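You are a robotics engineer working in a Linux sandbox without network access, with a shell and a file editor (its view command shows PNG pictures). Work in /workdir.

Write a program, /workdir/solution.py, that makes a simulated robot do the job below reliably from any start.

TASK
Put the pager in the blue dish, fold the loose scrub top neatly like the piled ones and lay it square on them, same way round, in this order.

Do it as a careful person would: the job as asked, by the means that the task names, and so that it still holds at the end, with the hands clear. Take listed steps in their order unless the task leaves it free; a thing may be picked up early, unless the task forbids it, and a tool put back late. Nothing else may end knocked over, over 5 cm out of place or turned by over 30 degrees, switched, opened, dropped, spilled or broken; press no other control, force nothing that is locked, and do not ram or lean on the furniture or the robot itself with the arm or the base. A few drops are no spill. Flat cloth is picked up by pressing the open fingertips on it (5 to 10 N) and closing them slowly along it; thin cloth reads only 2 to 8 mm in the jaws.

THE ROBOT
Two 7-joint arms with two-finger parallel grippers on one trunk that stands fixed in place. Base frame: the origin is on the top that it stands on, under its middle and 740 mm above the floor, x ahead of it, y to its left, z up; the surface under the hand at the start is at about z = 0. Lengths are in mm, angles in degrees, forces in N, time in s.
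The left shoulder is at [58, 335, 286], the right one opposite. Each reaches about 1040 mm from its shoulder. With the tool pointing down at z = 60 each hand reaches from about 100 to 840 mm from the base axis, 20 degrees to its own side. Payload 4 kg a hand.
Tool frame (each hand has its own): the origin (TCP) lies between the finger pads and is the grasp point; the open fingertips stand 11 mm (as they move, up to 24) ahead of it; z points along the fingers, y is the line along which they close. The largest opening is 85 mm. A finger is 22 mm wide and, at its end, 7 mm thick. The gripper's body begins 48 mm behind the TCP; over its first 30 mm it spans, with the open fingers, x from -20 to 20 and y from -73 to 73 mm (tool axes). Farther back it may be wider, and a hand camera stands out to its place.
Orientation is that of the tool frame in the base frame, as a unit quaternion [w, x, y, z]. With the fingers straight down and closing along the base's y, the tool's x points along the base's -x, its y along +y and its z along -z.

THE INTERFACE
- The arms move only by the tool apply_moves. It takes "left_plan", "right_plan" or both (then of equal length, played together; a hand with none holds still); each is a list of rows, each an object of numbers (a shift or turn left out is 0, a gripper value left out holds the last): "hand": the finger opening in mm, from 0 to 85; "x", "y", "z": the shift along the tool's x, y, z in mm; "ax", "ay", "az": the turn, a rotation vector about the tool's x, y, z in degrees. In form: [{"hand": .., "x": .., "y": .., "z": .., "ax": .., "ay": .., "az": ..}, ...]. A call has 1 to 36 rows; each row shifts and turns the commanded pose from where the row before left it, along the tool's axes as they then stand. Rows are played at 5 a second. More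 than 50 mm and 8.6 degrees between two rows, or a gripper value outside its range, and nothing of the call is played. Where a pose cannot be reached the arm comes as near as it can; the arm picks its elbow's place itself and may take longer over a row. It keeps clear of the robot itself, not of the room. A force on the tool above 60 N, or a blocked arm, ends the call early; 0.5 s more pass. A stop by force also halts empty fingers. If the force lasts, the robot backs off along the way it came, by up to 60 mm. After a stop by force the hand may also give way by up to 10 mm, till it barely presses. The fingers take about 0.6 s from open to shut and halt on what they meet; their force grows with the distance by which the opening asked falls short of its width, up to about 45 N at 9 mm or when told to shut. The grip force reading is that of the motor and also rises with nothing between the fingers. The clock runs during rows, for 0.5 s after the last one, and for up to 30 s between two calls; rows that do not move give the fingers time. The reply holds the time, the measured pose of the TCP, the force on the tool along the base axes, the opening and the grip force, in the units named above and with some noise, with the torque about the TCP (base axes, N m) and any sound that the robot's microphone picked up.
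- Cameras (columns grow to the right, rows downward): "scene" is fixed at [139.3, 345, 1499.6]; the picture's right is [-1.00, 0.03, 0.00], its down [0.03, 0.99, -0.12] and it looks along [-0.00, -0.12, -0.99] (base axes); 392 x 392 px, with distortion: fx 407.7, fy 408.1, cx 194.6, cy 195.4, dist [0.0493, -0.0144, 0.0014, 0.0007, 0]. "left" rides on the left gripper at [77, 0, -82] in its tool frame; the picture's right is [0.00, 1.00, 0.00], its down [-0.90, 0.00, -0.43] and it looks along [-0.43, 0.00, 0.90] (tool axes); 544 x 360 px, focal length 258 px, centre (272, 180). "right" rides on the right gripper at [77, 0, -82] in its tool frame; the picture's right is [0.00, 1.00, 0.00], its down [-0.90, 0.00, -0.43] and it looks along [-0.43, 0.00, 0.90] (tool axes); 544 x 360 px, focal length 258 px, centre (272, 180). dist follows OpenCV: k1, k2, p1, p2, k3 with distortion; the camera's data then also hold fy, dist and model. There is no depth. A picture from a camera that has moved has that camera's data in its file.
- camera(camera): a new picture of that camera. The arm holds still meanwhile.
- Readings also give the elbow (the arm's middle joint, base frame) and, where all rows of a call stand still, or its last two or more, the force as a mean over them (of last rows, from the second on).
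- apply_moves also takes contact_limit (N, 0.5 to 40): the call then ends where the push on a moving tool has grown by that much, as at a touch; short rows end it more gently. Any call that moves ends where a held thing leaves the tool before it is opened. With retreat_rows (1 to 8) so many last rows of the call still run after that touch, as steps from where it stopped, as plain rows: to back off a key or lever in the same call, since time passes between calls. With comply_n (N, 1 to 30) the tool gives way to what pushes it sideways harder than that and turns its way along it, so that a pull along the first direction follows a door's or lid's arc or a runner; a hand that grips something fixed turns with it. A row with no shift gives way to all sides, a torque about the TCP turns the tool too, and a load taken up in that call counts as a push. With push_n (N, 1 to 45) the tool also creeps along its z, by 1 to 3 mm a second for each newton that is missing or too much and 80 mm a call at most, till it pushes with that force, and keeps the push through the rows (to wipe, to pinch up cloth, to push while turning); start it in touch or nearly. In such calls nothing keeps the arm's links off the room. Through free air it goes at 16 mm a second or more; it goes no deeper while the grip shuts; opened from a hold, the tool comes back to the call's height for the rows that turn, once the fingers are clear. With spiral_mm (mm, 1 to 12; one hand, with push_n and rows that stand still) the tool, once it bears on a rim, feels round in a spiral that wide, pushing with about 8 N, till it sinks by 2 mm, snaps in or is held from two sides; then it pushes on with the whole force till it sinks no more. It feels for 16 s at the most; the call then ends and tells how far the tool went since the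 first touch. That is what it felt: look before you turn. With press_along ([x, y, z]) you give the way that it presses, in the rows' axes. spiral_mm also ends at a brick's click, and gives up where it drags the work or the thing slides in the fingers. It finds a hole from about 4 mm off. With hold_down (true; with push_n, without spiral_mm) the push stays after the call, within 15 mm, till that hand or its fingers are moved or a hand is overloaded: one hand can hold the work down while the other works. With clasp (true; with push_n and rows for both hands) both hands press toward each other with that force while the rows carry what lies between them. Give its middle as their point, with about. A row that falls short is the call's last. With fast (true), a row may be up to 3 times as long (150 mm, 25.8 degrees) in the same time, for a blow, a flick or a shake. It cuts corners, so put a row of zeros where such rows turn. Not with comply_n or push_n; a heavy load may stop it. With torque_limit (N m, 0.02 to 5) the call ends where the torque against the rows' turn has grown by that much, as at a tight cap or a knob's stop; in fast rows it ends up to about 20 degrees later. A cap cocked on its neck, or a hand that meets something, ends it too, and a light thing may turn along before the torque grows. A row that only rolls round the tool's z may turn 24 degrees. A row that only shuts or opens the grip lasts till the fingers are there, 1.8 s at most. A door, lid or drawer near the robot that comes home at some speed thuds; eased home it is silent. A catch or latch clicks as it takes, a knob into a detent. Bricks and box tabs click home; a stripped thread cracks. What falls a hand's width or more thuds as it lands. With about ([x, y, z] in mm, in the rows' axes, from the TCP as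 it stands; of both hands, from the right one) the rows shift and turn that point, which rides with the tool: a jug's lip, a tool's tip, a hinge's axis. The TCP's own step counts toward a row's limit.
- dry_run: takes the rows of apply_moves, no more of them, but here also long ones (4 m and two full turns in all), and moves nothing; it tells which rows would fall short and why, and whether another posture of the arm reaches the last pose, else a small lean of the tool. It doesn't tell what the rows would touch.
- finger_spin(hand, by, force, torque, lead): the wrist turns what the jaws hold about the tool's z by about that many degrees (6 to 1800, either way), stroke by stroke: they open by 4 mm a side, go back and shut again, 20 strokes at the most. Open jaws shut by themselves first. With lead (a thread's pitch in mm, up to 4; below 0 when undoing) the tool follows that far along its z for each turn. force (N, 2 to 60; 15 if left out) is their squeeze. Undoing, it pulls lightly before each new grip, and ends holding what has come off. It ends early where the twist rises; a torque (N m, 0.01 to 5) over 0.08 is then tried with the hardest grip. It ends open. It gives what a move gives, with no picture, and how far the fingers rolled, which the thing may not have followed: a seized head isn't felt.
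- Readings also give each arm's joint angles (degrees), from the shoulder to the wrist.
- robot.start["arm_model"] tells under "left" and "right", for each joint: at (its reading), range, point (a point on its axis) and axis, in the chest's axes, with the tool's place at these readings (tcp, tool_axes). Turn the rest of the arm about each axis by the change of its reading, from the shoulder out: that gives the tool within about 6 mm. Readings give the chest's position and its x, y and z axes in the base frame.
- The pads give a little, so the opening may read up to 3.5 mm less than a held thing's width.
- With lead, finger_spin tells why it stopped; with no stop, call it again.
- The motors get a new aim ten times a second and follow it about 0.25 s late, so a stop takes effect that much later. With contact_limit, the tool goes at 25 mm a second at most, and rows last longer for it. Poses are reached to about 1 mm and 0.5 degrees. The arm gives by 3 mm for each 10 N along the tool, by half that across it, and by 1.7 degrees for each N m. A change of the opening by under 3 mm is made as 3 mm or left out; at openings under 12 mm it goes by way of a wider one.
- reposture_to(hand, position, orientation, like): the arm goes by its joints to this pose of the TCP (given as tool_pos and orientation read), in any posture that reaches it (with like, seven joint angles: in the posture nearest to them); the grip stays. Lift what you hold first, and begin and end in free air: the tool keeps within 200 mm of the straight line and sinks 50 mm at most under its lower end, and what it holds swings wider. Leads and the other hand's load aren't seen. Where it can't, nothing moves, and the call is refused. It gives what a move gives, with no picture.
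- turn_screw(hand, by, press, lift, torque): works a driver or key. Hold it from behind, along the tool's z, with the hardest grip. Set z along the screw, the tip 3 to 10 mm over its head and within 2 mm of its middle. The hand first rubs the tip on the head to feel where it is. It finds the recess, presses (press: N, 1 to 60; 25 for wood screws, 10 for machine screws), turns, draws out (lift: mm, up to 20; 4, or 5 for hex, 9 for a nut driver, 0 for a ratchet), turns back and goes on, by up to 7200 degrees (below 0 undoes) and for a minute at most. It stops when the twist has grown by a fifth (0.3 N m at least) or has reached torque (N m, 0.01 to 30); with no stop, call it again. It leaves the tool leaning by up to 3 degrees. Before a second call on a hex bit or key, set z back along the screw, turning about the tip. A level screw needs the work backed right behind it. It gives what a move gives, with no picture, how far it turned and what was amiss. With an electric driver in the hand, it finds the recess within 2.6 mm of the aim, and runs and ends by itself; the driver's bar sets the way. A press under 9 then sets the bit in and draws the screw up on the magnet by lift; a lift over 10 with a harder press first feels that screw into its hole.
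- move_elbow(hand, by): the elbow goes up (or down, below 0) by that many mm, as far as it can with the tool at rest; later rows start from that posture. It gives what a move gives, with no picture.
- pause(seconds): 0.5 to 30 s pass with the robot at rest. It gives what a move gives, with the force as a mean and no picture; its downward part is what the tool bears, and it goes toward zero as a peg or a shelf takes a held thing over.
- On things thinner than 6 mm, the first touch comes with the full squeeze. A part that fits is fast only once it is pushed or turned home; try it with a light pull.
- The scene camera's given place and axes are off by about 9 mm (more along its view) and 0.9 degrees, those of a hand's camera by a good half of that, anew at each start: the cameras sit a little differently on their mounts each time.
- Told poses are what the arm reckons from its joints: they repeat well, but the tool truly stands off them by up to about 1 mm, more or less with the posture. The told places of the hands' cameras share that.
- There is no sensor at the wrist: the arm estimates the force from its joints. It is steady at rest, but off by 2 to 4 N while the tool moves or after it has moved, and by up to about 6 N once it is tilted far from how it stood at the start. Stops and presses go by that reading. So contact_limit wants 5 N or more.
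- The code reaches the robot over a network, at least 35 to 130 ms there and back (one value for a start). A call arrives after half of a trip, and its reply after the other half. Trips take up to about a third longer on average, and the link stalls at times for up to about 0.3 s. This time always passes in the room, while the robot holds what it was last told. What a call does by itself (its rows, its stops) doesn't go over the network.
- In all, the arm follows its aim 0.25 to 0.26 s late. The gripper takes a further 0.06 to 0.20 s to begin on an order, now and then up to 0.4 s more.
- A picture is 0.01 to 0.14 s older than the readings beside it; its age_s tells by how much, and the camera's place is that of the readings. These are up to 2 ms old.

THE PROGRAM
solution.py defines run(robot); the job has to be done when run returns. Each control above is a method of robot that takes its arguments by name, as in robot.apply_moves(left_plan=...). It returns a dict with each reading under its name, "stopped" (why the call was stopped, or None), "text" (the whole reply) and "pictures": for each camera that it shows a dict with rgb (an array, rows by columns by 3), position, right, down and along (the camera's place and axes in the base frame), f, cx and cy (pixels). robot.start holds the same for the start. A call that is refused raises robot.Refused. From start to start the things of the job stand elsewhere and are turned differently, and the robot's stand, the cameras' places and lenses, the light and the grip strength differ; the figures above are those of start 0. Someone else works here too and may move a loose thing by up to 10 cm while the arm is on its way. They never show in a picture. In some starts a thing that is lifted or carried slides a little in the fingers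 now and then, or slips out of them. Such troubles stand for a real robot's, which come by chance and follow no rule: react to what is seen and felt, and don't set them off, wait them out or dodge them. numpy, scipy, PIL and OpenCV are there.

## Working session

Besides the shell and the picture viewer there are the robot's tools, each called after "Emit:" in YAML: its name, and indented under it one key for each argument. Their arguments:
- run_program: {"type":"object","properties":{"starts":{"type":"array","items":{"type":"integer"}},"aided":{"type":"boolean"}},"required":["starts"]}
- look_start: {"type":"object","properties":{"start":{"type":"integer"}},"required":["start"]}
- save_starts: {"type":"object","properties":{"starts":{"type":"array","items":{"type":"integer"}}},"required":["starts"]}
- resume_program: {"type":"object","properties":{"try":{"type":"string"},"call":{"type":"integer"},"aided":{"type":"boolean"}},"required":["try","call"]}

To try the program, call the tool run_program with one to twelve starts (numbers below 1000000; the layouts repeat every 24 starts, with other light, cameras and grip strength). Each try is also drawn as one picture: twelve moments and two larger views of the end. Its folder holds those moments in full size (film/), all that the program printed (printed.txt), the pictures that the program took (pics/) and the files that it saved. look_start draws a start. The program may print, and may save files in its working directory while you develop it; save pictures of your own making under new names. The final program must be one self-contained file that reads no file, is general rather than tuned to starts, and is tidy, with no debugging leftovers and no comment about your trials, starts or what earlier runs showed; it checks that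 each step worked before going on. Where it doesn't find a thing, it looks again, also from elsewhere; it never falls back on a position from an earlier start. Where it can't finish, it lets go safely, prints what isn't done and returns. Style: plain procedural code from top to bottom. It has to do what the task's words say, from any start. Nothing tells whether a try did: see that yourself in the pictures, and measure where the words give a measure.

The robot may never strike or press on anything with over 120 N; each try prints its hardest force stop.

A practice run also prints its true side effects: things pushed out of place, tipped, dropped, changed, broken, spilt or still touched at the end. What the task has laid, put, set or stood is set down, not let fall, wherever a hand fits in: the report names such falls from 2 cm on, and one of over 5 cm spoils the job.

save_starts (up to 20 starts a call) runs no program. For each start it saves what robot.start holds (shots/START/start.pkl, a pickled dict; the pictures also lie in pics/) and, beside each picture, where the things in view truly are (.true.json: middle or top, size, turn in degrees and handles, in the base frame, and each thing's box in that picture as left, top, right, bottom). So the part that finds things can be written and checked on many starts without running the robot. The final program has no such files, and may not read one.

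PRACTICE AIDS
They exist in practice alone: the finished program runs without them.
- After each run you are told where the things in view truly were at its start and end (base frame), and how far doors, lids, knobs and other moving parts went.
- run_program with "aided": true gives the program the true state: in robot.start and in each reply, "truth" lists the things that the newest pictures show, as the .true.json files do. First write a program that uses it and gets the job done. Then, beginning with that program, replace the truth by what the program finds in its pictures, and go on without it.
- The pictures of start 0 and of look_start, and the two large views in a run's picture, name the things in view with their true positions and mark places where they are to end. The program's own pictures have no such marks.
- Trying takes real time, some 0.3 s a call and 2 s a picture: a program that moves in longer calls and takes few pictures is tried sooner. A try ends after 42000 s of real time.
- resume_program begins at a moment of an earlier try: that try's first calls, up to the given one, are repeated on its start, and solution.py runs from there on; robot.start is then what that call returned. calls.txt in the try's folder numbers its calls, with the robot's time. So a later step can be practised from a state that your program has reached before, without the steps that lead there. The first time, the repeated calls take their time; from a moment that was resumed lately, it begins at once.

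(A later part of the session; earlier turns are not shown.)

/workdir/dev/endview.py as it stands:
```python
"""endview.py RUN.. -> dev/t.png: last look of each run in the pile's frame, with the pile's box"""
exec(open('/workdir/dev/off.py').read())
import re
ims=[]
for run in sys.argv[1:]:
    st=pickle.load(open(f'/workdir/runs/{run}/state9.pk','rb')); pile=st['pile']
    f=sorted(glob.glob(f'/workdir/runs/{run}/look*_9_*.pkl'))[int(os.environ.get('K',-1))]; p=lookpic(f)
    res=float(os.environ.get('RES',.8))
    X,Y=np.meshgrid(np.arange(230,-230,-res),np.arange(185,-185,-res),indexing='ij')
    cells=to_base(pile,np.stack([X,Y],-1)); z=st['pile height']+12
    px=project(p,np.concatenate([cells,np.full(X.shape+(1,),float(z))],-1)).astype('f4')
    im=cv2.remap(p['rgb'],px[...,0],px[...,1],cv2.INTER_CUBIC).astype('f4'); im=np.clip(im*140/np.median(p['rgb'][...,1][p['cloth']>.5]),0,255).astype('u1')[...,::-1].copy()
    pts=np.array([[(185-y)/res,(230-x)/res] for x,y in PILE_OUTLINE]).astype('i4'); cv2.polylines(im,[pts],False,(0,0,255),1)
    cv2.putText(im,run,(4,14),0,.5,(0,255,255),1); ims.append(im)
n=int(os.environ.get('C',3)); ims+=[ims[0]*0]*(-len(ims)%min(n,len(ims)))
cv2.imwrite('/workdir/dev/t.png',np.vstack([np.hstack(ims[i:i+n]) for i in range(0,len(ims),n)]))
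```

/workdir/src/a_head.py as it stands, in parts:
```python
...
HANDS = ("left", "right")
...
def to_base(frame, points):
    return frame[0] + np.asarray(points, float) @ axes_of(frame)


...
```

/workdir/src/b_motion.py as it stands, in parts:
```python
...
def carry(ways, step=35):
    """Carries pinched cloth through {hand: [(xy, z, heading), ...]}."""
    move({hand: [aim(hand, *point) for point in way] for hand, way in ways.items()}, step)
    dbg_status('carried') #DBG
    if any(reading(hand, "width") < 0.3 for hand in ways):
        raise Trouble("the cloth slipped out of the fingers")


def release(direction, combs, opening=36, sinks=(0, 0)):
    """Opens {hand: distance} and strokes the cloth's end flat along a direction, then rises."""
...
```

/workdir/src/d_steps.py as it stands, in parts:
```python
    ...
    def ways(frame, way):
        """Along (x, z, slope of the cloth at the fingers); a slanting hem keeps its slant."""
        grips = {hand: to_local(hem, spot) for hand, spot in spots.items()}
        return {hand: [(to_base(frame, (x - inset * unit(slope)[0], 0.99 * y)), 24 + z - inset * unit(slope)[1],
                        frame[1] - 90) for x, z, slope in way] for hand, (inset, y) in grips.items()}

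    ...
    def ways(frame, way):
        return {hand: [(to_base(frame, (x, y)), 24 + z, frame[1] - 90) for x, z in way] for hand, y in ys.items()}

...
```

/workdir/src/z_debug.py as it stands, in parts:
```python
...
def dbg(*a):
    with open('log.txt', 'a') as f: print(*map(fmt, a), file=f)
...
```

```bash
cd /workdir; cat src/d_steps.py
```

```text
# ---------------------------------------------------------------- looking

def look(hand):
    """A prepared picture from a hand's camera; the first ones also tell how it sits on its mount."""
    picture = state["robot"].camera(camera=hand)["pictures"][hand]
    dbg_look(hand, picture) #DBG
    pose, opening, errors = pose_of(hand), reading(hand, "width"), state["mount errors"][hand]
    if opening > 80 and len(errors) < 5:
        error = mount_error(picture, pose, opening)
        if error is not None:
            errors.append(error)
            dbg('  mount', hand, error * [1, 1, 1, 57.3]) #DBG
    return prepare(picture, pose, opening, np.median(errors, 0) if errors else np.zeros(4))


def hover(spots):
    """Brings the open hands to {hand: (xy, z, heading)}, unless they are there."""
    targets = {hand: aim(hand, xy, z, heading, 6 * unit(heading) * (z > 350)) for hand, (xy, z, heading) in spots.items()}
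    if any(norm(target - aim_now(hand)) > 6 or reading(hand, "width") < 80 for hand, target in targets.items()):
        move({hand: [target] for hand, target in targets.items()}, opening=85)


def seek(hand, name, spot, find):
    """Looks from (xy, z, heading) till find() sees the thing, from higher up and other sides if need be."""
    xy, z, heading = spot
    for higher, turn in ((0, 0), (100, -35), (min(300, 520 - z), 25)):
        hover({hand: (xy, z + higher, heading + turn)})
        found = find([look(hand)])
        if found is not None:
            return found
        dbg('  not seen:', name) #DBG
    raise Trouble(f"could not find {name}")


def easy_heading(hand, xy, heading):
    """This heading or its opposite, whichever winds the wrist less."""
    out = outward(hand, xy)
    return out + wrap(heading - out, 180)


def room(x, y):
    return to_base(state["room"], (x, y))


def in_room(xy):
    return to_local(state["room"], xy)


def facing(angle):
    return state["room"][1] + angle


def set_room(edge, pile):
    """The room's frame, from the table's edge and the pile."""
    side = to_local(edge, to_base(pile, PILE_OUTLINE))[:, 1].max() + 8
    state["room"], state["pile"] = (to_base(edge, (0, side)), edge[1]), pile


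# ---------------------------------------------------------------- the steps

def survey():
    """Finds the table's edge, the pile, the loose top, the dish and the pager."""
    finders = {"edge": find_table_edge,
               "pile": lambda pictures: find_pile(pictures, (450, 0), 850, 50),
               "top": lambda pictures: find_loose_top(pictures, (450, 0), 850),
               "dish": lambda pictures: find_dish(pictures, (450, 0), 850),
               "pager": lambda pictures: find_pager(pictures[-1:], (350, -200), 550)
               or find_pager(pictures[-2:-1], (350, 200), 550)}
    found = dict.fromkeys(finders)
    for spots in (((380, 300), (380, -300)), ((450, 50), (680, -470)), ((250, 600), (300, -100))):
        move({hand: [aim(hand, spot, 490, 0, (12, 0))] for hand, spot in zip(HANDS, spots)}, opening=85)
        pictures = [look(hand) for hand in HANDS]
        found = {name: found[name] or find(pictures) for name, find in finders.items()}
        if all(found.values()):
            state.update(found)
            set_room(found["edge"], found["pile"])
            dbg('survey', {k: (v[0].round().tolist(), round(v[1], 1)) for k, v in found.items()}) #DBG
            return
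    raise Trouble("could not find the " + " or the ".join(name for name in found if not found[name]))


def locate_pager(hand, near):
    """The pager's frame as seen from right above it."""
    for _ in range(4):
        pager = seek(hand, "the pager", (near[0], 150, easy_heading(hand, near[0], near[1])),
                     lambda pictures: find_pager(pictures, near[0], 1.1 * reading(hand, "tool_pos")[2]))
        dbg('  pager', pager[0], round(pager[1]), round(state['score'], 2)) #DBG
        if norm(pager[0] - pose_of(hand)[0][:2]) < 25 and pose_of(hand)[0][2] < 200:
            break
        near = pager
    return pager


def pick_pager(hand, pager):
    """Grips the pager across its width, with the fingertips just clear of what it lies on."""
    heading = easy_heading(hand, pager[0], pager[1])
    move({hand: [aim(hand, pager[0], z, heading, level=True) for z in (90, 50)]}, opening=70)
    move({hand: [aim(hand, pager[0], 22, heading, level=True)]}, 10, contact_limit=8)
    if state["reply"]["stopped"]:
        rise([hand], 5)
    set_opening([hand], 37)
    if abs(reading(hand, "width") - PAGER_SIZE[1]) > 6:
        raise Trouble("the fingers missed the pager")
    return pose_of(hand)[0][2]


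def bring_pager(hand, grip_height):
    """Carries the pager low over the table and sets it down in the dish, wherever that now is."""
    start, dish, z = aim_now(hand), state["dish"], grip_height + 45
    heading = easy_heading(hand, dish[0], dish[1] + 90)
    ys = in_room(start[:2])[1], in_room(dish[0])[1]
    way = [shifted(start, z=45)]
    if abs(ys[1] - ys[0]) > 250:
        way += [aim(hand, room(-150, y), z, turn) for y, turn in zip(np.linspace(*ys, 5)[[1, 3]], (start[3], heading))]
    move({hand: way + [aim(hand, dish[0], z, heading)]}, 35)
    seen = find_outline([look(hand)], "dish", rectangle(DISH_SIZE), dish, DISH_HEIGHT - 2)
    for higher in (130, 260):
        if seen is None:
            move({hand: [aim(hand, dish[0], z + higher, heading)]})
            seen = find_dish([look(hand)], dish[0], 300)
    if seen is None:
        raise Trouble("could not find the dish")
    state["dish"], heading = seen, heading + wrap(seen[1] + 90 - heading, 180)
    move({hand: [aim(hand, seen[0], height, heading, level=True) for height in (z, z - 12)]})
    move({hand: [aim(hand, seen[0], 22, heading, level=True)]}, 10, contact_limit=6)
    if reading(hand, "width") < PAGER_SIZE[1] - 6:
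        raise Trouble("the pager slipped out of the fingers")
    dbg_status('set down') #DBG
    set_opening([hand], 62)
    rise([hand], 60)


def put_pager_in_dish():
    upright = np.zeros((1, 2))
    hand = min(HANDS, key=lambda hand: sum(strain(hand, xyz(state[name][0], 25), upright)[0]
                                           for name in ("pager", "dish")))
    other = HANDS[hand == "left"]
    hover({other: (SHOULDER[other][:2] + (330, 150 if other == "left" else -150), 350, 0)})
    pager = state["pager"]
    for _ in range(7):
        pager = locate_pager(hand, pager)
        if norm(pager[0] - state["dish"][0]) < 200:
            state["dish"] = seek(hand, "the dish", (state["dish"][0], 220, aim_now(hand)[3]),
                                 lambda pictures: find_dish(pictures, state["dish"][0], 300))
            corners = to_local(state["dish"], to_base(pager, rectangle(PAGER_SIZE)))
            dbg('  in dish', abs(corners).max(0)) #DBG
            if np.all(abs(corners) < np.array(DISH_SIZE) / 2):
                return
        try:
            bring_pager(hand, pick_pager(hand, pager))
        except Trouble as trouble:
            print(f"Taking the pager anew: {trouble}.")
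            let_go()
        now = aim_now(hand)
        pager = (now[:2], now[3])
    raise Trouble("the pager would not stay in the fingers")


def over_pile(turn=-90):
    return state["pile"][0], 440, state["pile"][1] + turn


def locate_pile(turn=-90):
    pile = seek("right", "the pile", over_pile(turn),
                lambda pictures: find_pile(pictures, state["pile"][0], 420, state.get("pile height", 60) - 10))
    dbg('pile', pile[0], round(pile[1], 1)) #DBG
    return pile


def measure_pile():
    """Finds the pile's place and, by a light touch, its height; then leaves room for the hem."""
    set_room(state["edge"], locate_pile())
    xy, heading = state["pile"][0], aim_now("right")[3]
    move({"right": [aim("right", xy, 150, heading, level=True)]})
    move({"right": [aim("right", xy, 20, heading, level=True)]}, 10, contact_limit=7)
    state["pile height"] = aim_now("right")[2] - tip_height(aim_now("right"), 85)
    dbg_status('pile height %.1f' % state["pile height"]) #DBG
    rise(["right"], 150)
    gap = in_room(to_base(state["dish"], rectangle(DISH_SIZE)))[:, 1].min()
    state["hem y"] = float(np.clip(gap + HEM - COLLAR_TIP, *HEM_CLEARANCE))
    dbg('gap', round(gap), 'hem y', state["hem y"]) #DBG


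def locate_shoulder():
    """The loose top's frame as seen from right above its flat shoulder."""
    top = state["top"]
    for _ in range(4):
        hover({"left": (to_base(top, (-55, -230)), 150, top[1] - 28)})
        seen = find_outline([look("left")], "cloth", neck_outline(-330, -60), top, 3, 30)
        if seen is not None and norm(to_local(top, to_base(seen, (-55, -230))) - (-55, -230)) < 20:
            return seen
        middle = to_base(top, (-150, -50))
        top = seen or seek("left", "the loose top", (middle, 480, top[1]),
                           lambda pictures: find_loose_top(pictures, middle, 600))
    raise Trouble("could not find the loose top's shoulder")


def spread_top():
    """Lifts the top by a shoulder and the hem's corner on that side, and lays it out face up."""
    top = locate_shoulder()
    pinch({"left": (to_base(top, (shoulder_x(232) - 6.5, -232)), top[1] - 28)})
    carry({"left": [(to_base(top, (-70, -120)), 220, top[1] + 20)]})
    corner = seek("right", "the hem's corner", (to_base(top, (-145, -365)), 170, top[1] + 150),
                  lambda pictures: find_hem_corner(pictures, top))
    dbg('corner', corner[0], round(corner[1])) #DBG
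    pinch({"right": (to_base(corner, (23, 23)), corner[1] + 90)}, height=-1)
    hem = state["hem y"] + 25
    neck = hem + 580
    left = [(-160, neck - 180, 330, 45), (-180, neck - 60, 500, 70), (-200, neck, 630, 70), (-310, neck, 600, 70),
            (-430, neck, 480, 70), (-285, neck, 340, 70), (15, neck, 40, 70)]
    right = [(-200, hem + 60, 250, 130), (-190, hem + 25, 500, 100), (-200, hem, 630, 90), (-310, hem, 600, 90),
             (-430, hem, 480, 90), (-285, hem, 340, 90), (10, hem, 40, 90)]
    carry({hand: [(room(x, y), z, facing(turn)) for x, y, z, turn in way] for hand, way in zip(HANDS, (left, right))})
    release(facing(0), dict.fromkeys(HANDS, 5), 40)
    state["body"] = (room(-197, neck + 60), facing(90))


def look_at_top(right, left, find_hem):
    """Looks at both ends of the top as it lies along the table.

    Gives the picture of the neck, the neck's frame and what find_hem() sees in the body's frame.
    """
    body = state["body"]
    spots = {"left": (to_base(body, (-60, -30)), 280, body[1]), "right": (to_base(body, (HEM + 60, -30)), 280, body[1])}
    hover(spots)

    def find_neck(pictures):
        neck = find_outline(pictures, "cloth", neck_outline(right, left), body, 4)
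        return neck and (pictures, neck)

    pictures, neck = seek("left", "the collar", spots["left"], find_neck)
    state["body"] = (neck[0], facing(90))
    dbg('neck', neck[0], round(neck[1] - facing(90), 1)) #DBG
    return pictures, neck, seek("right", "the hem", spots["right"], find_hem)


def hem_near(pictures, y):
    """The hem's edge at y of the body's frame; its usual place if it touches the pile."""
    hem = edge_point(pictures, state["body"], (HEM, y), 180, z=3)
    return np.array([HEM, y]) if hem is None and in_room(to_base(state["body"], (HEM, y)))[1] < 25 else hem


def turn_over():
    """Lifts the top by its far fold line and lays it face down toward the robot, that side folded in."""
    _, neck, hem = look_at_top(-150, 150, lambda pictures: hem_near(pictures, -164))
    spots = to_base(neck, (shoulder_x(155) - 18, -155)), to_base(state["body"], hem + (22, 0))
    dbg('hem', hem, 'spots', spots) #DBG
    pinch({hand: (spot, facing(90)) for hand, spot in zip(HANDS, spots)})
    right = state["hem y"] + 25
    left = right + 606
    way = [(-70, 100), (-100, 540), (50, 520), (50, 400), (-150, 300), (NEAR_FOLD_X + 70, 110), (NEAR_FOLD_X, 33)]
    carry({hand: [(room(x, y), z, facing(90)) for x, z in way] for hand, y in zip(HANDS, (left, right))})
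    release(facing(180), dict.fromkeys(HANDS, 20))
    state["body"] = (room(NEAR_FOLD_X + 135, left + 35), facing(90))


def fold_far_side():
    """Folds the far side in by its sleeve and the hem's corner."""
    pictures, neck, (near, far) = look_at_top(-250, 60, lambda pictures: find_strip_end(pictures, state["body"], (125, 255)))
    body = state["body"]
    reach = min(-in_room(neck[0])[0] - 20, 300)
    sleeve = edge_point(pictures, body, (shoulder_x(reach - 15), 15 - reach), 0, 20, 3)
    fold = edge_point(pictures, body, (-100, 138), 90)
    if sleeve is None or fold is None:
        raise Trouble("the top does not lie flat")
    half = np.clip(SHOULDER_WIDTH - fold[1] + 4, 134, 148)
    spots = {"left": np.array([sleeve[0] - 36, -reach]), "right": far + (22, 22)}
    travels = {"left": 2 * (reach - half - 27), "right": 2 * (near[1] - far[1] - 22 - HEM_WIDTH - 22)}
    dbg('near', near, 'far', far, 'fold', fold, 'sleeve', sleeve, 'reach', reach, 'travels', travels) #DBG
    pinch({hand: (to_base(body, spot), body[1]) for hand, spot in spots.items()}, height=0)
    ways = {}
    for hand, spot in spots.items():
        radius = (travels[hand] - 18) / 2
        arc = [(18 + radius * (1 - c), 29 + 0.9 * radius * s) for c, s in map(unit, range(30, 180, 30))]
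        ways[hand] = [(to_base(body, spot + (0, y)), z, body[1]) for y, z in arc + [(travels[hand], 36)]]
    carry(ways, 25)
    release(facing(180), {"left": 35, "right": 25})


def look_at_strip():
    """The hem's corners of the top folded lengthwise and the middle of its chest, after a check of its width."""
    halves = (SHOULDER_WIDTH / 2,) * 2
    pictures, _, corners = look_at_top(-110, 110, lambda pictures: find_strip_end(pictures, state["body"], halves))
    sides = [edge_point(pictures, state["body"], (-150, side * halves[0]), side * 90, 160) for side in (1, -1)]
    dbg('strip', corners, sides, [edge_point(pictures, state["body"], (x, -141), -90, 8) for x in (-40, -70, -100, -130)]) #DBG
    if any(side is None for side in sides) or corners[0][1] - corners[1][1] > HEM_WIDTH + 45:
        raise Trouble("the sides did not stay folded")
    return corners, (sides[0] + sides[1]) / 2


def press_and_slide(ways, z, push):
    """Presses the open fingertips lightly on the cloth at height z and slides it along {hand: [(xy, heading), ...]}."""
    paths = {}
    for hand, way in ways.items():
        aims = [aim(hand, xy, z + 19, heading, level=True) for xy, heading in way]
        paths[hand] = [shifted(target, -19 * orientation(target[3], target[4:])[:2, 2], tip_height(target, 60) - 19)
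                       for target in aims]
    move({hand: [shifted(path[0], z=75)] for hand, path in paths.items()}, opening=60)
    move({hand: [shifted(path[0], z=10), path[0]] for hand, path in paths.items()}, 25)
    play({hand: path[:1] * 3 + path for hand, path in paths.items()}, push_n=push)
    dbg_status('slid') #DBG
    rise(ways)


def fold_across():
    """Draws the strip toward the pile by its hem, and folds the hem over to the shoulders."""
    (near, far), chest = look_at_strip()
    body = state["body"]
    spots = {"left": to_base(body, far + (15, 6)), "right": to_base(body, near + (15, -6))}
    middle = (spots["left"] + spots["right"]) / 2
    hem = (middle, azimuth(to_base(body, chest) - middle))
    hover({hand: (spot, 200, hem[1] - 90) for hand, spot in spots.items()})
    pinch({hand: (spot, hem[1] - 90) for hand, spot in spots.items()}, 42, 3, hem[1], 4)
    dbg_peek() #DBG

    def ways(frame, way):
        """Along (x, z, slope of the cloth at the fingers); a slanting hem keeps its slant."""
        grips = {hand: to_local(hem, spot) for hand, spot in spots.items()}
        return {hand: [(to_base(frame, (x - inset * unit(slope)[0], 0.99 * y)), 24 + z - inset * unit(slope)[1],
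                        frame[1] - 90) for x, z, slope in way] for hand, (inset, y) in grips.items()}

    carry(ways(hem, [(27, 80, 130), (57, 200, 110), (-23, 260, 130), (-133, 260, 140), (22, 280, 90), (110, 265, 60)]))
    guess = (to_base(hem, (402 - COLLAR_TIP, 0)), hem[1])
    pictures = [look(hand) for hand in HANDS]
    neck = ((find_outline(pictures, "cloth", neck_outline(-125, 125), guess, 4) or guess)[0], hem[1])
    sides = [edge_point(pictures, neck, (-110, side * SHOULDER_WIDTH / 2), side * 90, 100) for side in (1, -1)]
    chest = to_base(neck, (-110, 0) if any(side is None for side in sides) else (sides[0] + sides[1]) / 2)
    chest = (chest, azimuth(chest - hem[0]))
    dbg('mid-arc', neck[0], sides, 'axis', hem[1], chest[1]) #DBG
    carry(ways(chest, [(-96, 200, 45), (-34, 110, 25), (-3, 18, 0)]))
    release(chest[1], dict.fromkeys(HANDS, 55), 36, (3, 3))
    state["packet"] = (to_base(chest, (110 + COLLAR_TIP - PILE_SIZE[0] / 2, 0)), chest[1])
    dbg_packet() #DBG


def turn_packet():
    """Slides the folded top round so that both hands reach its collar."""
    (start, angle), end = state["packet"], (room(-232, 245), facing(40))
    frames = [(start + (end[0] - start) * share, angle + (end[1] - angle) * share) for share in np.linspace(0, 1, 11)]
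    press_and_slide({"left": [(to_base(frame, (85, 0)), frame[1]) for frame in frames],
                     "right": [(to_base(frame, (-130, 0)), frame[1]) for frame in frames]}, 17, 4)
    state["packet"] = end


def lay_on_pile():
    """Takes the folded top by its shoulders and lays it on the pile, which turns it face up."""
    guess = state["packet"]
    spot = (guess[0], 440, guess[1] - 90)
    hover({"left": spot, "right": over_pile(90)})
    views = [locate_pile(turn) for turn in (90, -90)]
    pile = ((views[0][0] + views[1][0]) / 2, views[0][1] + wrap(views[1][1] - views[0][1]) / 2)
    packet, length = seek("left", "the folded top", spot, lambda pictures: find_packet(pictures, guess))
    hover({hand: (to_base(packet, (-35, y)), 140, packet[1] - 90) for hand, y in zip(HANDS, (150, -55))})
    shoulders = find_shoulders([look(hand) for hand in HANDS], packet)
    dbg('packet', packet, 'length', length, 'near', shoulders) #DBG
    if shoulders is None:
        raise Trouble("could not find the folded top's shoulders")
    packet, half = (to_base(packet, shoulders.mean(0)), packet[1]), (shoulders[0, 1] - shoulders[1, 1]) / 2 - 42
    ys, opening, creep, outside = {"left": half, "right": -half}, 85, 36, -4
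    pinch({hand: (to_base(packet, (outside - opening / 2, y)), packet[1] - 90) for hand, y in ys.items()},
          opening, -2, packet[1] + 180, 10, creep)
    dbg_peek() #DBG
    hang = length + outside - opening

    def ways(frame, way):
        return {hand: [(to_base(frame, (x, y)), 24 + z, frame[1] - 90) for x, z in way] for hand, y in ys.items()}

    held = (to_base(packet, (outside - opening / 2 - creep, 0)), packet[1])
    carry(ways(held, [(-10, 60), (-60, 190), (-150, 310), (-180, 410)]))
    fold = (to_base(pile, (-(length + 22) / 2 - 2, 0)), pile[1] + 180)
    between = ((to_base(held, (-180, 0)) + fold[0]) / 2, held[1] + wrap(fold[1] - held[1]) / 2)
    carry(ways(between, [(0, 430)]))
    height = state["pile height"]
    carry(ways(fold, [(x, z + height) for x, z in ((30, hang + 70), (30, hang + 25), (20, hang - 10), (-25, hang - 55),
                                                  (-120, hang - 130), (70 - hang, 90), (-hang, 25))]), 30)
    dbg_peek() #DBG
    release(pile[1], dict.fromkeys(HANDS, 92), 36, (2, 14))
    state["pile"] = pile


def check_result():
    """Looks whether the top lies square on the pile, lettering up."""
    pile, z = state["pile"], state["pile height"] + 25
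    hover({"left": (room(-200, 400), 300, facing(0)), "right": over_pile()})
    middle, angle = seek("right", "the lettering", over_pile(), lambda pictures: lettering(pictures, pile[0], 200, z))
    dbg('lettering', to_local(pile, middle), wrap(angle - pile[1] - 90, 180)) #DBG
    dbg_extra() #DBG


def let_go():
    """Lowers what the hands hold till it rests, opens them and lifts them clear."""
    holding = [hand for hand in HANDS if 0.3 < reading(hand, "width") < PAGER_SIZE[1] + 6]
    if holding:
        move({hand: [shifted(aim_now(hand), z=min(0, 26 - aim_now(hand)[2]))] for hand in holding}, contact_limit=8)
    low = [hand for hand in HANDS if aim_now(hand)[2] < 200]
    if low or holding:
        set_opening(set(low + holding), 62)
        rise(set(low + holding), 100)


STEPS = [("finding the things", survey), ("putting the pager in the dish", put_pager_in_dish),
         ("measuring the pile", measure_pile), ("spreading the top", spread_top),
         ("turning it over", turn_over), ("folding its far side", fold_far_side),
         ("folding it across", fold_across), ("turning the packet", turn_packet),
         ("laying it on the pile", lay_on_pile), ("checking that it lies square", check_result)]


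def run(robot):
    state.update({"robot": robot, "reply": robot.start, "mount errors": {hand: [] for hand in HANDS}})
    first = dbg_begin(robot) #DBG
    for index, (_, step) in enumerate(STEPS):
        if dbg_step(index, first): continue #DBG
        try:
            step()
        except (Trouble, robot.Refused) as trouble:
            print(f"Stopped: {trouble}. Not done: {', '.join(name for name, _ in STEPS[index:])}.")
            try:
                let_go()
            except (Trouble, robot.Refused) as trouble:
                print(f"Could not clear the hands: {trouble}.")
            return
    print("The pager is in the dish and the folded top lies on the pile.")
```

```bash
cd /workdir; cat src/z_debug.py; cat dev/build.sh; ls runs | tail -20
```

```text
# dev only
import os, pickle, time
np.set_printoptions(precision=1, suppress=True, linewidth=200)
RESUME = None  #RESUME
D = {"t0": time.time(), "n": 0, "truth": None}
def fmt(a):
    if isinstance(a, (float, np.floating)): return '%.4g' % a
    if isinstance(a, dict): return '{' + ', '.join(f'{k}: {fmt(v)}' for k, v in a.items()) + '}'
    if isinstance(a, (list, tuple)): return '(' + ' '.join(map(fmt, a)) + ')'
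    return str(a)
def dbg(*a):
    with open('log.txt', 'a') as f: print(*map(fmt, a), file=f)
def dbg_status(tag):
    r = state["reply"]
    dbg(' ', tag, 't=%.0f/%.0f' % (r['time_s'], time.time() - D['t0']), r['stopped'] and 'STOP' or '', *[f"|{h[0]} {[round(v) for v in r[h+'_tool_pos']]} w{r[h+'_width']} F{[round(v) for v in r[h+'_contact_force']]}" for h in HANDS])
def dbg_call(paths, first, options):
    if state["reply"]["stopped"]: dbg('   STOPPED', state["reply"]["stopped"][:90])
    for h, p in paths.items():
        t = p[min(len(p), first + 36) - 1]; pos, R = pose_of(h)
        e = norm(pos - t[:3]); a = np.degrees(Rotation.from_matrix(R.T @ orientation(t[3], t[4:])).magnitude())
        if (e > 6.5 or a > 2.5) and not options: dbg('   SHORT', h, round(e, 1), round(a, 1), t.round(), reading(h, 'joint angles'))
def dbg_truth():
    for t in D["truth"] or []:
        if t['name'] == 'teal scrub top' and t['centre'] != D.get('last'):
            f = lambda a: [int(v) for v in a]; c = t['own_corners']; D['last'] = t['centre']
            dbg('   TRUE H-', f(c[0]), 'H+', f(c[1]), 'T+', f(c[2]), 'T-', f(c[3]), 'neck', f(t['neck']), 'top', t['top_z'])
            if D['step'] >= 8:
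                fr = state['packet'] if t['centre'][2] < 40 else state['pile']
                if D['step'] == 9 or t['centre'][2] < 40: dbg('   CORNERS', [tuple(f(to_local(fr, q[:2]))) + (int(q[2]),) for q in t['corners']], 'neck', f(to_local(fr, t['neck'][:2])), 'H', [f(to_local(fr, q[:2])) for q in c[:2]], t['lies_open'])
def dbg_look(hand, picture):
    dbg_truth()
    pickle.dump((picture, pose_of(hand), reading(hand, 'width'), state["mount errors"][hand]), open('look%02d_%d_%s.pkl' % (D['n'], D['step'], hand[0]), 'wb')); D['n'] += 1
def dbg_peek():
    for hand in HANDS:
        p = state["robot"].camera(camera=hand)["pictures"][hand]; dbg_truth()
        cv2.imwrite('peek%02d_%d_%s.png' % (D['n'], D['step'], hand[0]), p['rgb'][:, :, ::-1]); D['n'] += 1
class Spy:
    def __init__(s, robot): s.robot = robot; s.Refused = robot.Refused; s.calls = 0
    def __getattr__(s, name):
        def call(**k):
            s.calls += 1; r = getattr(s.robot, name)(**k)
            if name == 'camera': D["truth"] = r.get('truth')
            return r
        return call
def dbg_begin(robot):
    state["robot"] = Spy(robot)
    if not RESUME or robot.start.get('time_s', 9) < 1: return 0
    state.update(pickle.load(open(f'/workdir/runs/{RESUME[0]}/state{RESUME[1]}.pk', 'rb')))
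    state["reply"] = robot.start if 'left_tool_pos' in robot.start else robot.pause(seconds=0.5)
    return RESUME[1]
def dbg_step(index, first):
    if index < first: return True
    D['step'] = index
    pickle.dump({k: v for k, v in state.items() if k not in ('robot', 'reply')}, open(f'state{index}.pk', 'wb'))
    dbg('==', index, STEPS[index][0], 'calls', state["robot"].calls, 't=%.0f/%.0f' % (state["reply"]['time_s'], time.time() - D['t0']))
def dbg_extra():
    pile, h = state["pile"], state["pile height"]
    for x in (-185,):
        hover({"right": (to_base(pile, (x, 0)), h + 190, pile[1] - 90)}); look("right")
    hover({"right": over_pile()}); look("right")
def dbg_packet():
    g = state["packet"]; spot = (g[0], 440, g[1] - 90)
    hover({"left": spot, "right": (to_base(g, (-350, 0)), 300, g[1] - 90)}); find_packet([look("left")], g)
    hover({"left": (to_base(g, (85, 0)), 200, g[1]), "right": (to_base(g, (-130, 0)), 200, g[1])})
#!/bin/bash
# build.sh [final | RUN STEP]
cd /workdir
if [ "$1" = final ]; then cat src/[a-y]_*.py | grep -v '#DBG' > solution.py
else cat src/[a-z]_*.py > solution.py
  [ -n "$1" ] && sed -i "s/^RESUME = None/RESUME = ('$1', $2)/" solution.py
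fi
python3 -m py_compile solution.py && wc -l solution.py; python3 -m pyflakes solution.py 2>/dev/null
021_start192
021_start29
021_start30
021_start32
021_start34
021_start36
021_start38
021_start39
021_start40
021_start43
021_start46
021_start75
022_start25
022_start70
023_start28
024_start25
025_start28
026_start29
026_start72
027_start28
```

```bash
cd /workdir; python3 - <<'E'
import re
p='src/d_steps.py'; s=open(p).read()
s=s.replace("carry(ways(chest, [(-96, 200, 45), (-34, 110, 25), (-3, 18, 0)]))","carry(ways(chest, [(-112, 200, 45), (-51, 110, 25), (-20, 18, 0)]))")
s=s.replace("""    ys, opening, creep, outside = {"left": half, "right": -half}, 85, 36, -4
""","""    ys, opening, creep = {"left": half, "right": -half}, 85, 36
    outside = float(np.clip(opening - (2 * length - 654 + 28), -24, -4))
    dbg('outside', outside) #DBG
""")
s=s.replace("fold = (to_base(pile, (-(length + 22) / 2 - 2, 0)), pile[1] + 180)","fold = (to_base(pile, (-(length + 22) / 2 - 2, 0)), pile[1] + 180)")
s=s.replace("release(pile[1], dict.fromkeys(HANDS, 92), 36, (2, 14))","release(pile[1], dict.fromkeys(HANDS, 88 - outside), 36, (2, 14))")
open(p,'w').write(s)
E
grep -n "packet\|CORNERS\|lettering" runs/027_start28/log.txt | head -20; grep -n "packet\|CORNERS\|lettering" runs/026_start72/log.txt | head -20
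```

```text
3:   CORNERS ((159 -119 5) (135 156 11) (-190 118 20) (-163 -143 33)) neck (162 16) H ((120 -35) (118 73)) 0.29
6:  packet L 366 W 270 272 [[   2.5  139.5]
8:packet ([487.7 225.8] 45.33) length 348.4 near [[  -0.5  142.5]
12:   CORNERS ((111 -108 26) (88 130 20) (-185 122 21) (-162 -141 34)) neck (105 13) H ((93 -39) (89 74)) 0.24
14:   CORNERS ((110 -109 26) (88 130 20) (-185 122 21) (-162 -141 34)) neck (105 13) H ((93 -39) (89 74)) 0.24
21:   CORNERS ((-157 132 64) (-169 -136 80) (149 -117 79) (149 122 74)) neck (158 -4) H ((128 46) (127 -50)) 0.27
22:lettering [ -9.6 -73.1] 4.05
62:  packet L 373 W 286 287 [[  -0.5  146.5]
64:== 7 turning the packet calls 79 t=168/1624
70:  packet L 374 W 285 289 [[  -1.5  147.5]
72:packet ([481.7 215.2] 44.73) length 354.3 near [[   0.5  149.5]
82:lettering [-38.3 -66.7] 2.06
```

```bash
cd /workdir; sed -i 's|-(length + 22) / 2 - 2, 0|-(length + 22) / 2 - 5, 0|' src/d_steps.py; dev/build.sh; python3 dev/mock.py 2>&1 | tail -5
```

```text
1065 solution.py
      ! left [ 292. -224.  104.] strain 0 lean 33 rel 40
  carried t=161/7  |l [292, -224, 104] w4 F[0, 0, 0] |r [306, -426, 104] w4 F[0, 0, 0]
== 9 checking that it lies square calls 100 t=166/7
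lettering [-15.2 -72.8] -0.03208
The pager is in the dish and the folded top lies on the pile.
```

Emit:
run_program:
  starts: [49,54]
  aided: true

```text
start 49: the program ran to its end; ended at 229 s after 109 calls; force stops 0; side effects: none; picture: runs/028_start49/film.png
truly, at the start (base frame, mm): pager middle [182.0, -93.0, 10.0], turned 125.0 degrees; dish top [234.0, 628.0, 4.0], turned 78.0 degrees; teal scrub top middle [327.0, 241.0, 7.0], its own corners (two of the hem, then the upper outer ends) [[579.0, 374.0, 2.0], [370.0, -76.0, 2.0], [387.0, -66.0, 5.0], [279.0, 303.0, 9.0]], the middle of its top edge [513.0, 298.0, 6.0], 49% lying open; blue dish middle [234.0, 628.0, 13.0], turned 78.0 degrees; folded teal scrub top middle [379.0, -333.0, 49.0], turned 93.0 degrees; folded teal scrub top middle [369.0, -333.0, 29.0], turned 94.0 degrees
truly, at the end (base frame, mm): pager middle [233.0, 630.0, 14.0], turned -101.0 degrees; dish top [234.0, 628.0, 4.0], turned 78.0 degrees; teal scrub top middle [413.0, -340.0, 69.0], its own corners (two of the hem, then the upper outer ends) [[295.0, -415.0, 73.0], [258.0, -253.0, 64.0], [353.0, -374.0, 81.0], [364.0, -431.0, 68.0]], the middle of its top edge [232.0, -343.0, 61.0], 29% lying open; folded teal scrub top middle [378.0, -333.0, 49.0], turned 93.0 degrees; folded teal scrub top middle [369.0, -333.0, 29.0], turned 94.0 degrees; folded teal scrub top middle [364.0, -336.0, 9.0], turned 91.0 degrees; long red sample tube middle [497.0, -545.0, 59.0], turned 90.0 degrees
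The pager is in the dish and the folded top lies on the pile.

start 54: the program ran to its end; ended at 236 s after 109 calls; force stops 0; side effects: none; picture: runs/028_start54/film.png
truly, at the start (base frame, mm): pager middle [127.0, -61.0, 10.0], turned 81.0 degrees; dish top [180.0, 608.0, 4.0], turned 120.0 degrees; teal scrub top middle [301.0, 279.0, 7.0], its own corners (two of the hem, then the upper outer ends) [[549.0, 418.0, 2.0], [353.0, -38.0, 2.0], [370.0, -26.0, 5.0], [251.0, 339.0, 9.0]], the middle of its top edge [485.0, 340.0, 6.0], 49% lying open; folded teal scrub top middle [358.0, -327.0, 49.0], turned 92.0 degrees; folded teal scrub top middle [349.0, -325.0, 29.0], turned 93.0 degrees; blue dish middle [180.0, 608.0, 13.0], turned 120.0 degrees; folded teal scrub top middle [343.0, -328.0, 9.0], turned 90.0 degrees
truly, at the end (base frame, mm): pager middle [178.0, 607.0, 14.0], turned -60.0 degrees; dish top [180.0, 608.0, 4.0], turned 120.0 degrees; teal scrub top middle [392.0, -334.0, 70.0], its own corners (two of the hem, then the upper outer ends) [[274.0, -406.0, 67.0], [243.0, -277.0, 64.0], [344.0, -381.0, 77.0], [307.0, -396.0, 70.0]], the middle of its top edge [213.0, -324.0, 60.0], 28% lying open; folded teal scrub top middle [358.0, -327.0, 49.0], turned 92.0 degrees; folded teal scrub top middle [349.0, -325.0, 29.0], turned 93.0 degrees; folded teal scrub top middle [343.0, -328.0, 9.0], turned 90.0 degrees
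The pager is in the dish and the folded top lies on the pile.
```

```bash
cd /workdir; for s in 49 54; do sed -n '/== 6/,$p' runs/028_start$s/log.txt | cut -c1-190 | grep -v "carried\|mount\|outline"; done; python3 dev/endview.py 028_start49 028_start54
```

```text
== 6 folding it across calls 61 t=137/1592
   TRUE H- (366 -127 18) H+ (242 -123 19) T+ (369 421 5) T- (420 441 15) neck (325 541 2) top 26
neck [324.9 543.2] 1
strip ([-665.   160.5] [-674.  -125.5]) ([-150.   148.5] [-150.  -134.5]) ([ -40.  -134.5] [ -70.  -134.5] [-100.  -133.5] [-130.  -134.5])
  pinch t=153/1832  |l [447, -117, 26] w8.5 F[0, 0, 7] |r [174, -108, 29] w7.6 F[0, 2, 8]
   TRUE H- (361 -144 16) H+ (235 -129 31) T+ (371 408 5) T- (422 428 15) neck (328 530 2) top 31
   TRUE H- (350 -6 280) H+ (239 -6 288) T+ (352 144 5) T- (402 165 15) neck (307 265 2) top 288
   TRUE H- (350 -7 280) H+ (239 -6 288) T+ (352 144 5) T- (402 165 15) neck (307 265 2) top 288
mid-arc [307.9 262.9] ([-110.   146.5] [-110.  -134.5]) axis 88.81 91.67
   TRUE H- (377 201 12) H+ (212 220 12) T+ (351 145 5) T- (400 167 10) neck (306 266 2) top 45
  packet L 368 W 286 285 [[   2.5  143.5]
 [   8.5 -143.5]]
== 7 turning the packet calls 79 t=172/2142
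  slid t=178/2249  |l [438, 128, 26] w60.5 F[0, -1, 4] |r [272, -9, 24] w60.7 F[0, 0, 5]
== 8 laying it on the pile calls 83 t=179/2276
   TRUE H- (490 106 15) H+ (382 232 9) T+ (433 84 5) T- (484 66 10) neck (480 203 2) top 48
   CORNERS ((174 -106 6) (127 178 12) (-200 126 12) (-159 -152 8)) neck (165 29) H ((111 -51) (109 114)) 0.3
pile [ 379.2 -332.2] 183.1
pile [ 378.6 -330. ] 183.3
  packet L 368 W 282 282 [[   2.5  145.5]
 [   8.5 -142.5]]
packet ([470.5 207.7] 48.93) length 352 near [[   0.5  145.5]
 [   8.5 -145.5]]
outside -4
  pinch t=202/2439  |l [347, 221, 32] w10.8 F[1, 0, 11] |r [501, 87, 34] w9.2 F[0, 1, 10]
   TRUE H- (481 97 14) H+ (357 211 38) T+ (432 84 5) T- (484 64 6) neck (442 161 7) top 44
   CORNERS ((121 -102 20) (69 171 18) (-200 126 12) (-157 -153 8)) neck (109 21) H ((98 -52) (76 114)) 0.25
   TRUE H- (309 -414 82) H+ (304 -248 112) T+ (360 -375 78) T- (369 -430 68) neck (329 -341 89) top 118
   SHORT left 28.1 0 [ 209. -236.  120.  -87.    0.   -0.] (46.7 71.4 -76.9 70.7 68.2 84.4 -27.2)
   SHORT right 14.8 1.2 [ 219. -443.  120.  -87.   -8.    2.] (24.7 32.1 80.1 141 -36.5 47.6 -2.9)
   SHORT left 65.9 0.1 [ 210. -237.  162.  -87.    0.   -0.] (46.7 71 -77 70.5 67.9 84.7 -27)
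   SHORT right 35 0.2 [ 220. -443.  175.  -87.   -9.    3.] (33.9 28.2 90 137.8 -28.2 53.8 -9.9)
== 9 checking that it lies square calls 103 t=220/2964
   TRUE H- (295 -415 73) H+ (258 -253 64) T+ (353 -374 81) T- (364 -431 68) neck (232 -343 61) top 91
   CORNERS ((-187 157 75) (-197 -127 69) (129 -141 80) (141 135 69)) neck (147 3) H ((88 79) (116 -84)) 0.29
lettering [-26.4 -57.8] 2.344
== 6 folding it across calls 61 t=141/1355
   TRUE H- (382 -132 17) H+ (257 -128 19) T+ (381 410 5) T- (379 436 17) neck (316 531 2) top 25
neck [312.5 535.1] 0.4
strip ([-665.5  147.5] [-674.  -119.5]) ([-150.   136.5] [-150.  -144.5]) ([ -40.  -143.5] [ -70.  -144.5] [-100.  -144.5] [-130.  -144.5])
  pinch t=155/1546  |l [424, -126, 27] w6.9 F[1, 1, 8] |r [172, -116, 29] w6.9 F[-1, 4, 9]
   TRUE H- (369 -143 33) H+ (247 -141 24) T+ (384 398 5) T- (382 424 17) neck (318 521 2) top 33
   TRUE H- (346 -3 280) H+ (249 -5 285) T+ (363 141 5) T- (362 167 17) neck (298 265 2) top 295
mid-arc [299.2 265.9] ([-110.  138.] [-110.  -148.5]) axis 87.56 88.78
   TRUE H- (372 194 10) H+ (242 214 9) T+ (363 142 5) T- (361 171 12) neck (298 264 2) top 42
  packet L 378 W 286 282 [[   5.5  145.5]
 [   2.5 -142.5]]
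== 7 turning the packet calls 79 t=176/1869
  slid t=182/1978  |l [439, 132, 24] w60.8 F[-1, 0, 4] |r [273, -5, 24] w60.1 F[1, 0, 4]
== 8 laying it on the pile calls 83 t=183/2005
   TRUE H- (483 102 10) H+ (402 206 9) T+ (441 72 5) T- (460 91 9) neck (476 206 2) top 41
   CORNERS ((162 -114 4) (133 171 12) (-201 127 10) (-171 -153 15)) neck (161 32) H ((100 -51) (104 79)) 0.31
pile [ 360.9 -323.4] 181.8
pile [ 353.9 -324.3] 182.2
  packet L 376 W 285 283 [[   5.5  145.5]
 [   3.5 -143.5]]
packet ([478.5 201.5] 47.01) length 358.6 near [[   7.5  152.5]
 [  -0.5 -139.5]]
outside -6.228
  pinch t=207/2174  |l [348, 221, 32] w8.8 F[4, 1, 9] |r [499, 83, 35] w9.2 F[1, 2, 10]
   TRUE H- (477 97 11) H+ (387 197 36) T+ (442 73 5) T- (460 91 8) neck (441 169 8) top 48
   CORNERS ((104 -118 16) (105 131 1) (-200 128 11) (-171 -153 15)) neck (110 26) H ((92 -51) (87 82)) 0.26
   TRUE H- (286 -404 81) H+ (275 -272 104) T+ (345 -381 78) T- (307 -396 65) neck (309 -326 90) top 121
== 9 checking that it lies square calls 103 t=226/2699
   TRUE H- (274 -406 67) H+ (243 -277 64) T+ (344 -381 77) T- (307 -396 70) neck (213 -324 60) top 94
   CORNERS ((-193 152 64) (-187 -133 78) (143 -115 65) (125 140 69)) neck (144 -4) H ((86 79) (112 -50)) 0.28
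lettering [-16.5 -68.4] 9.87
```

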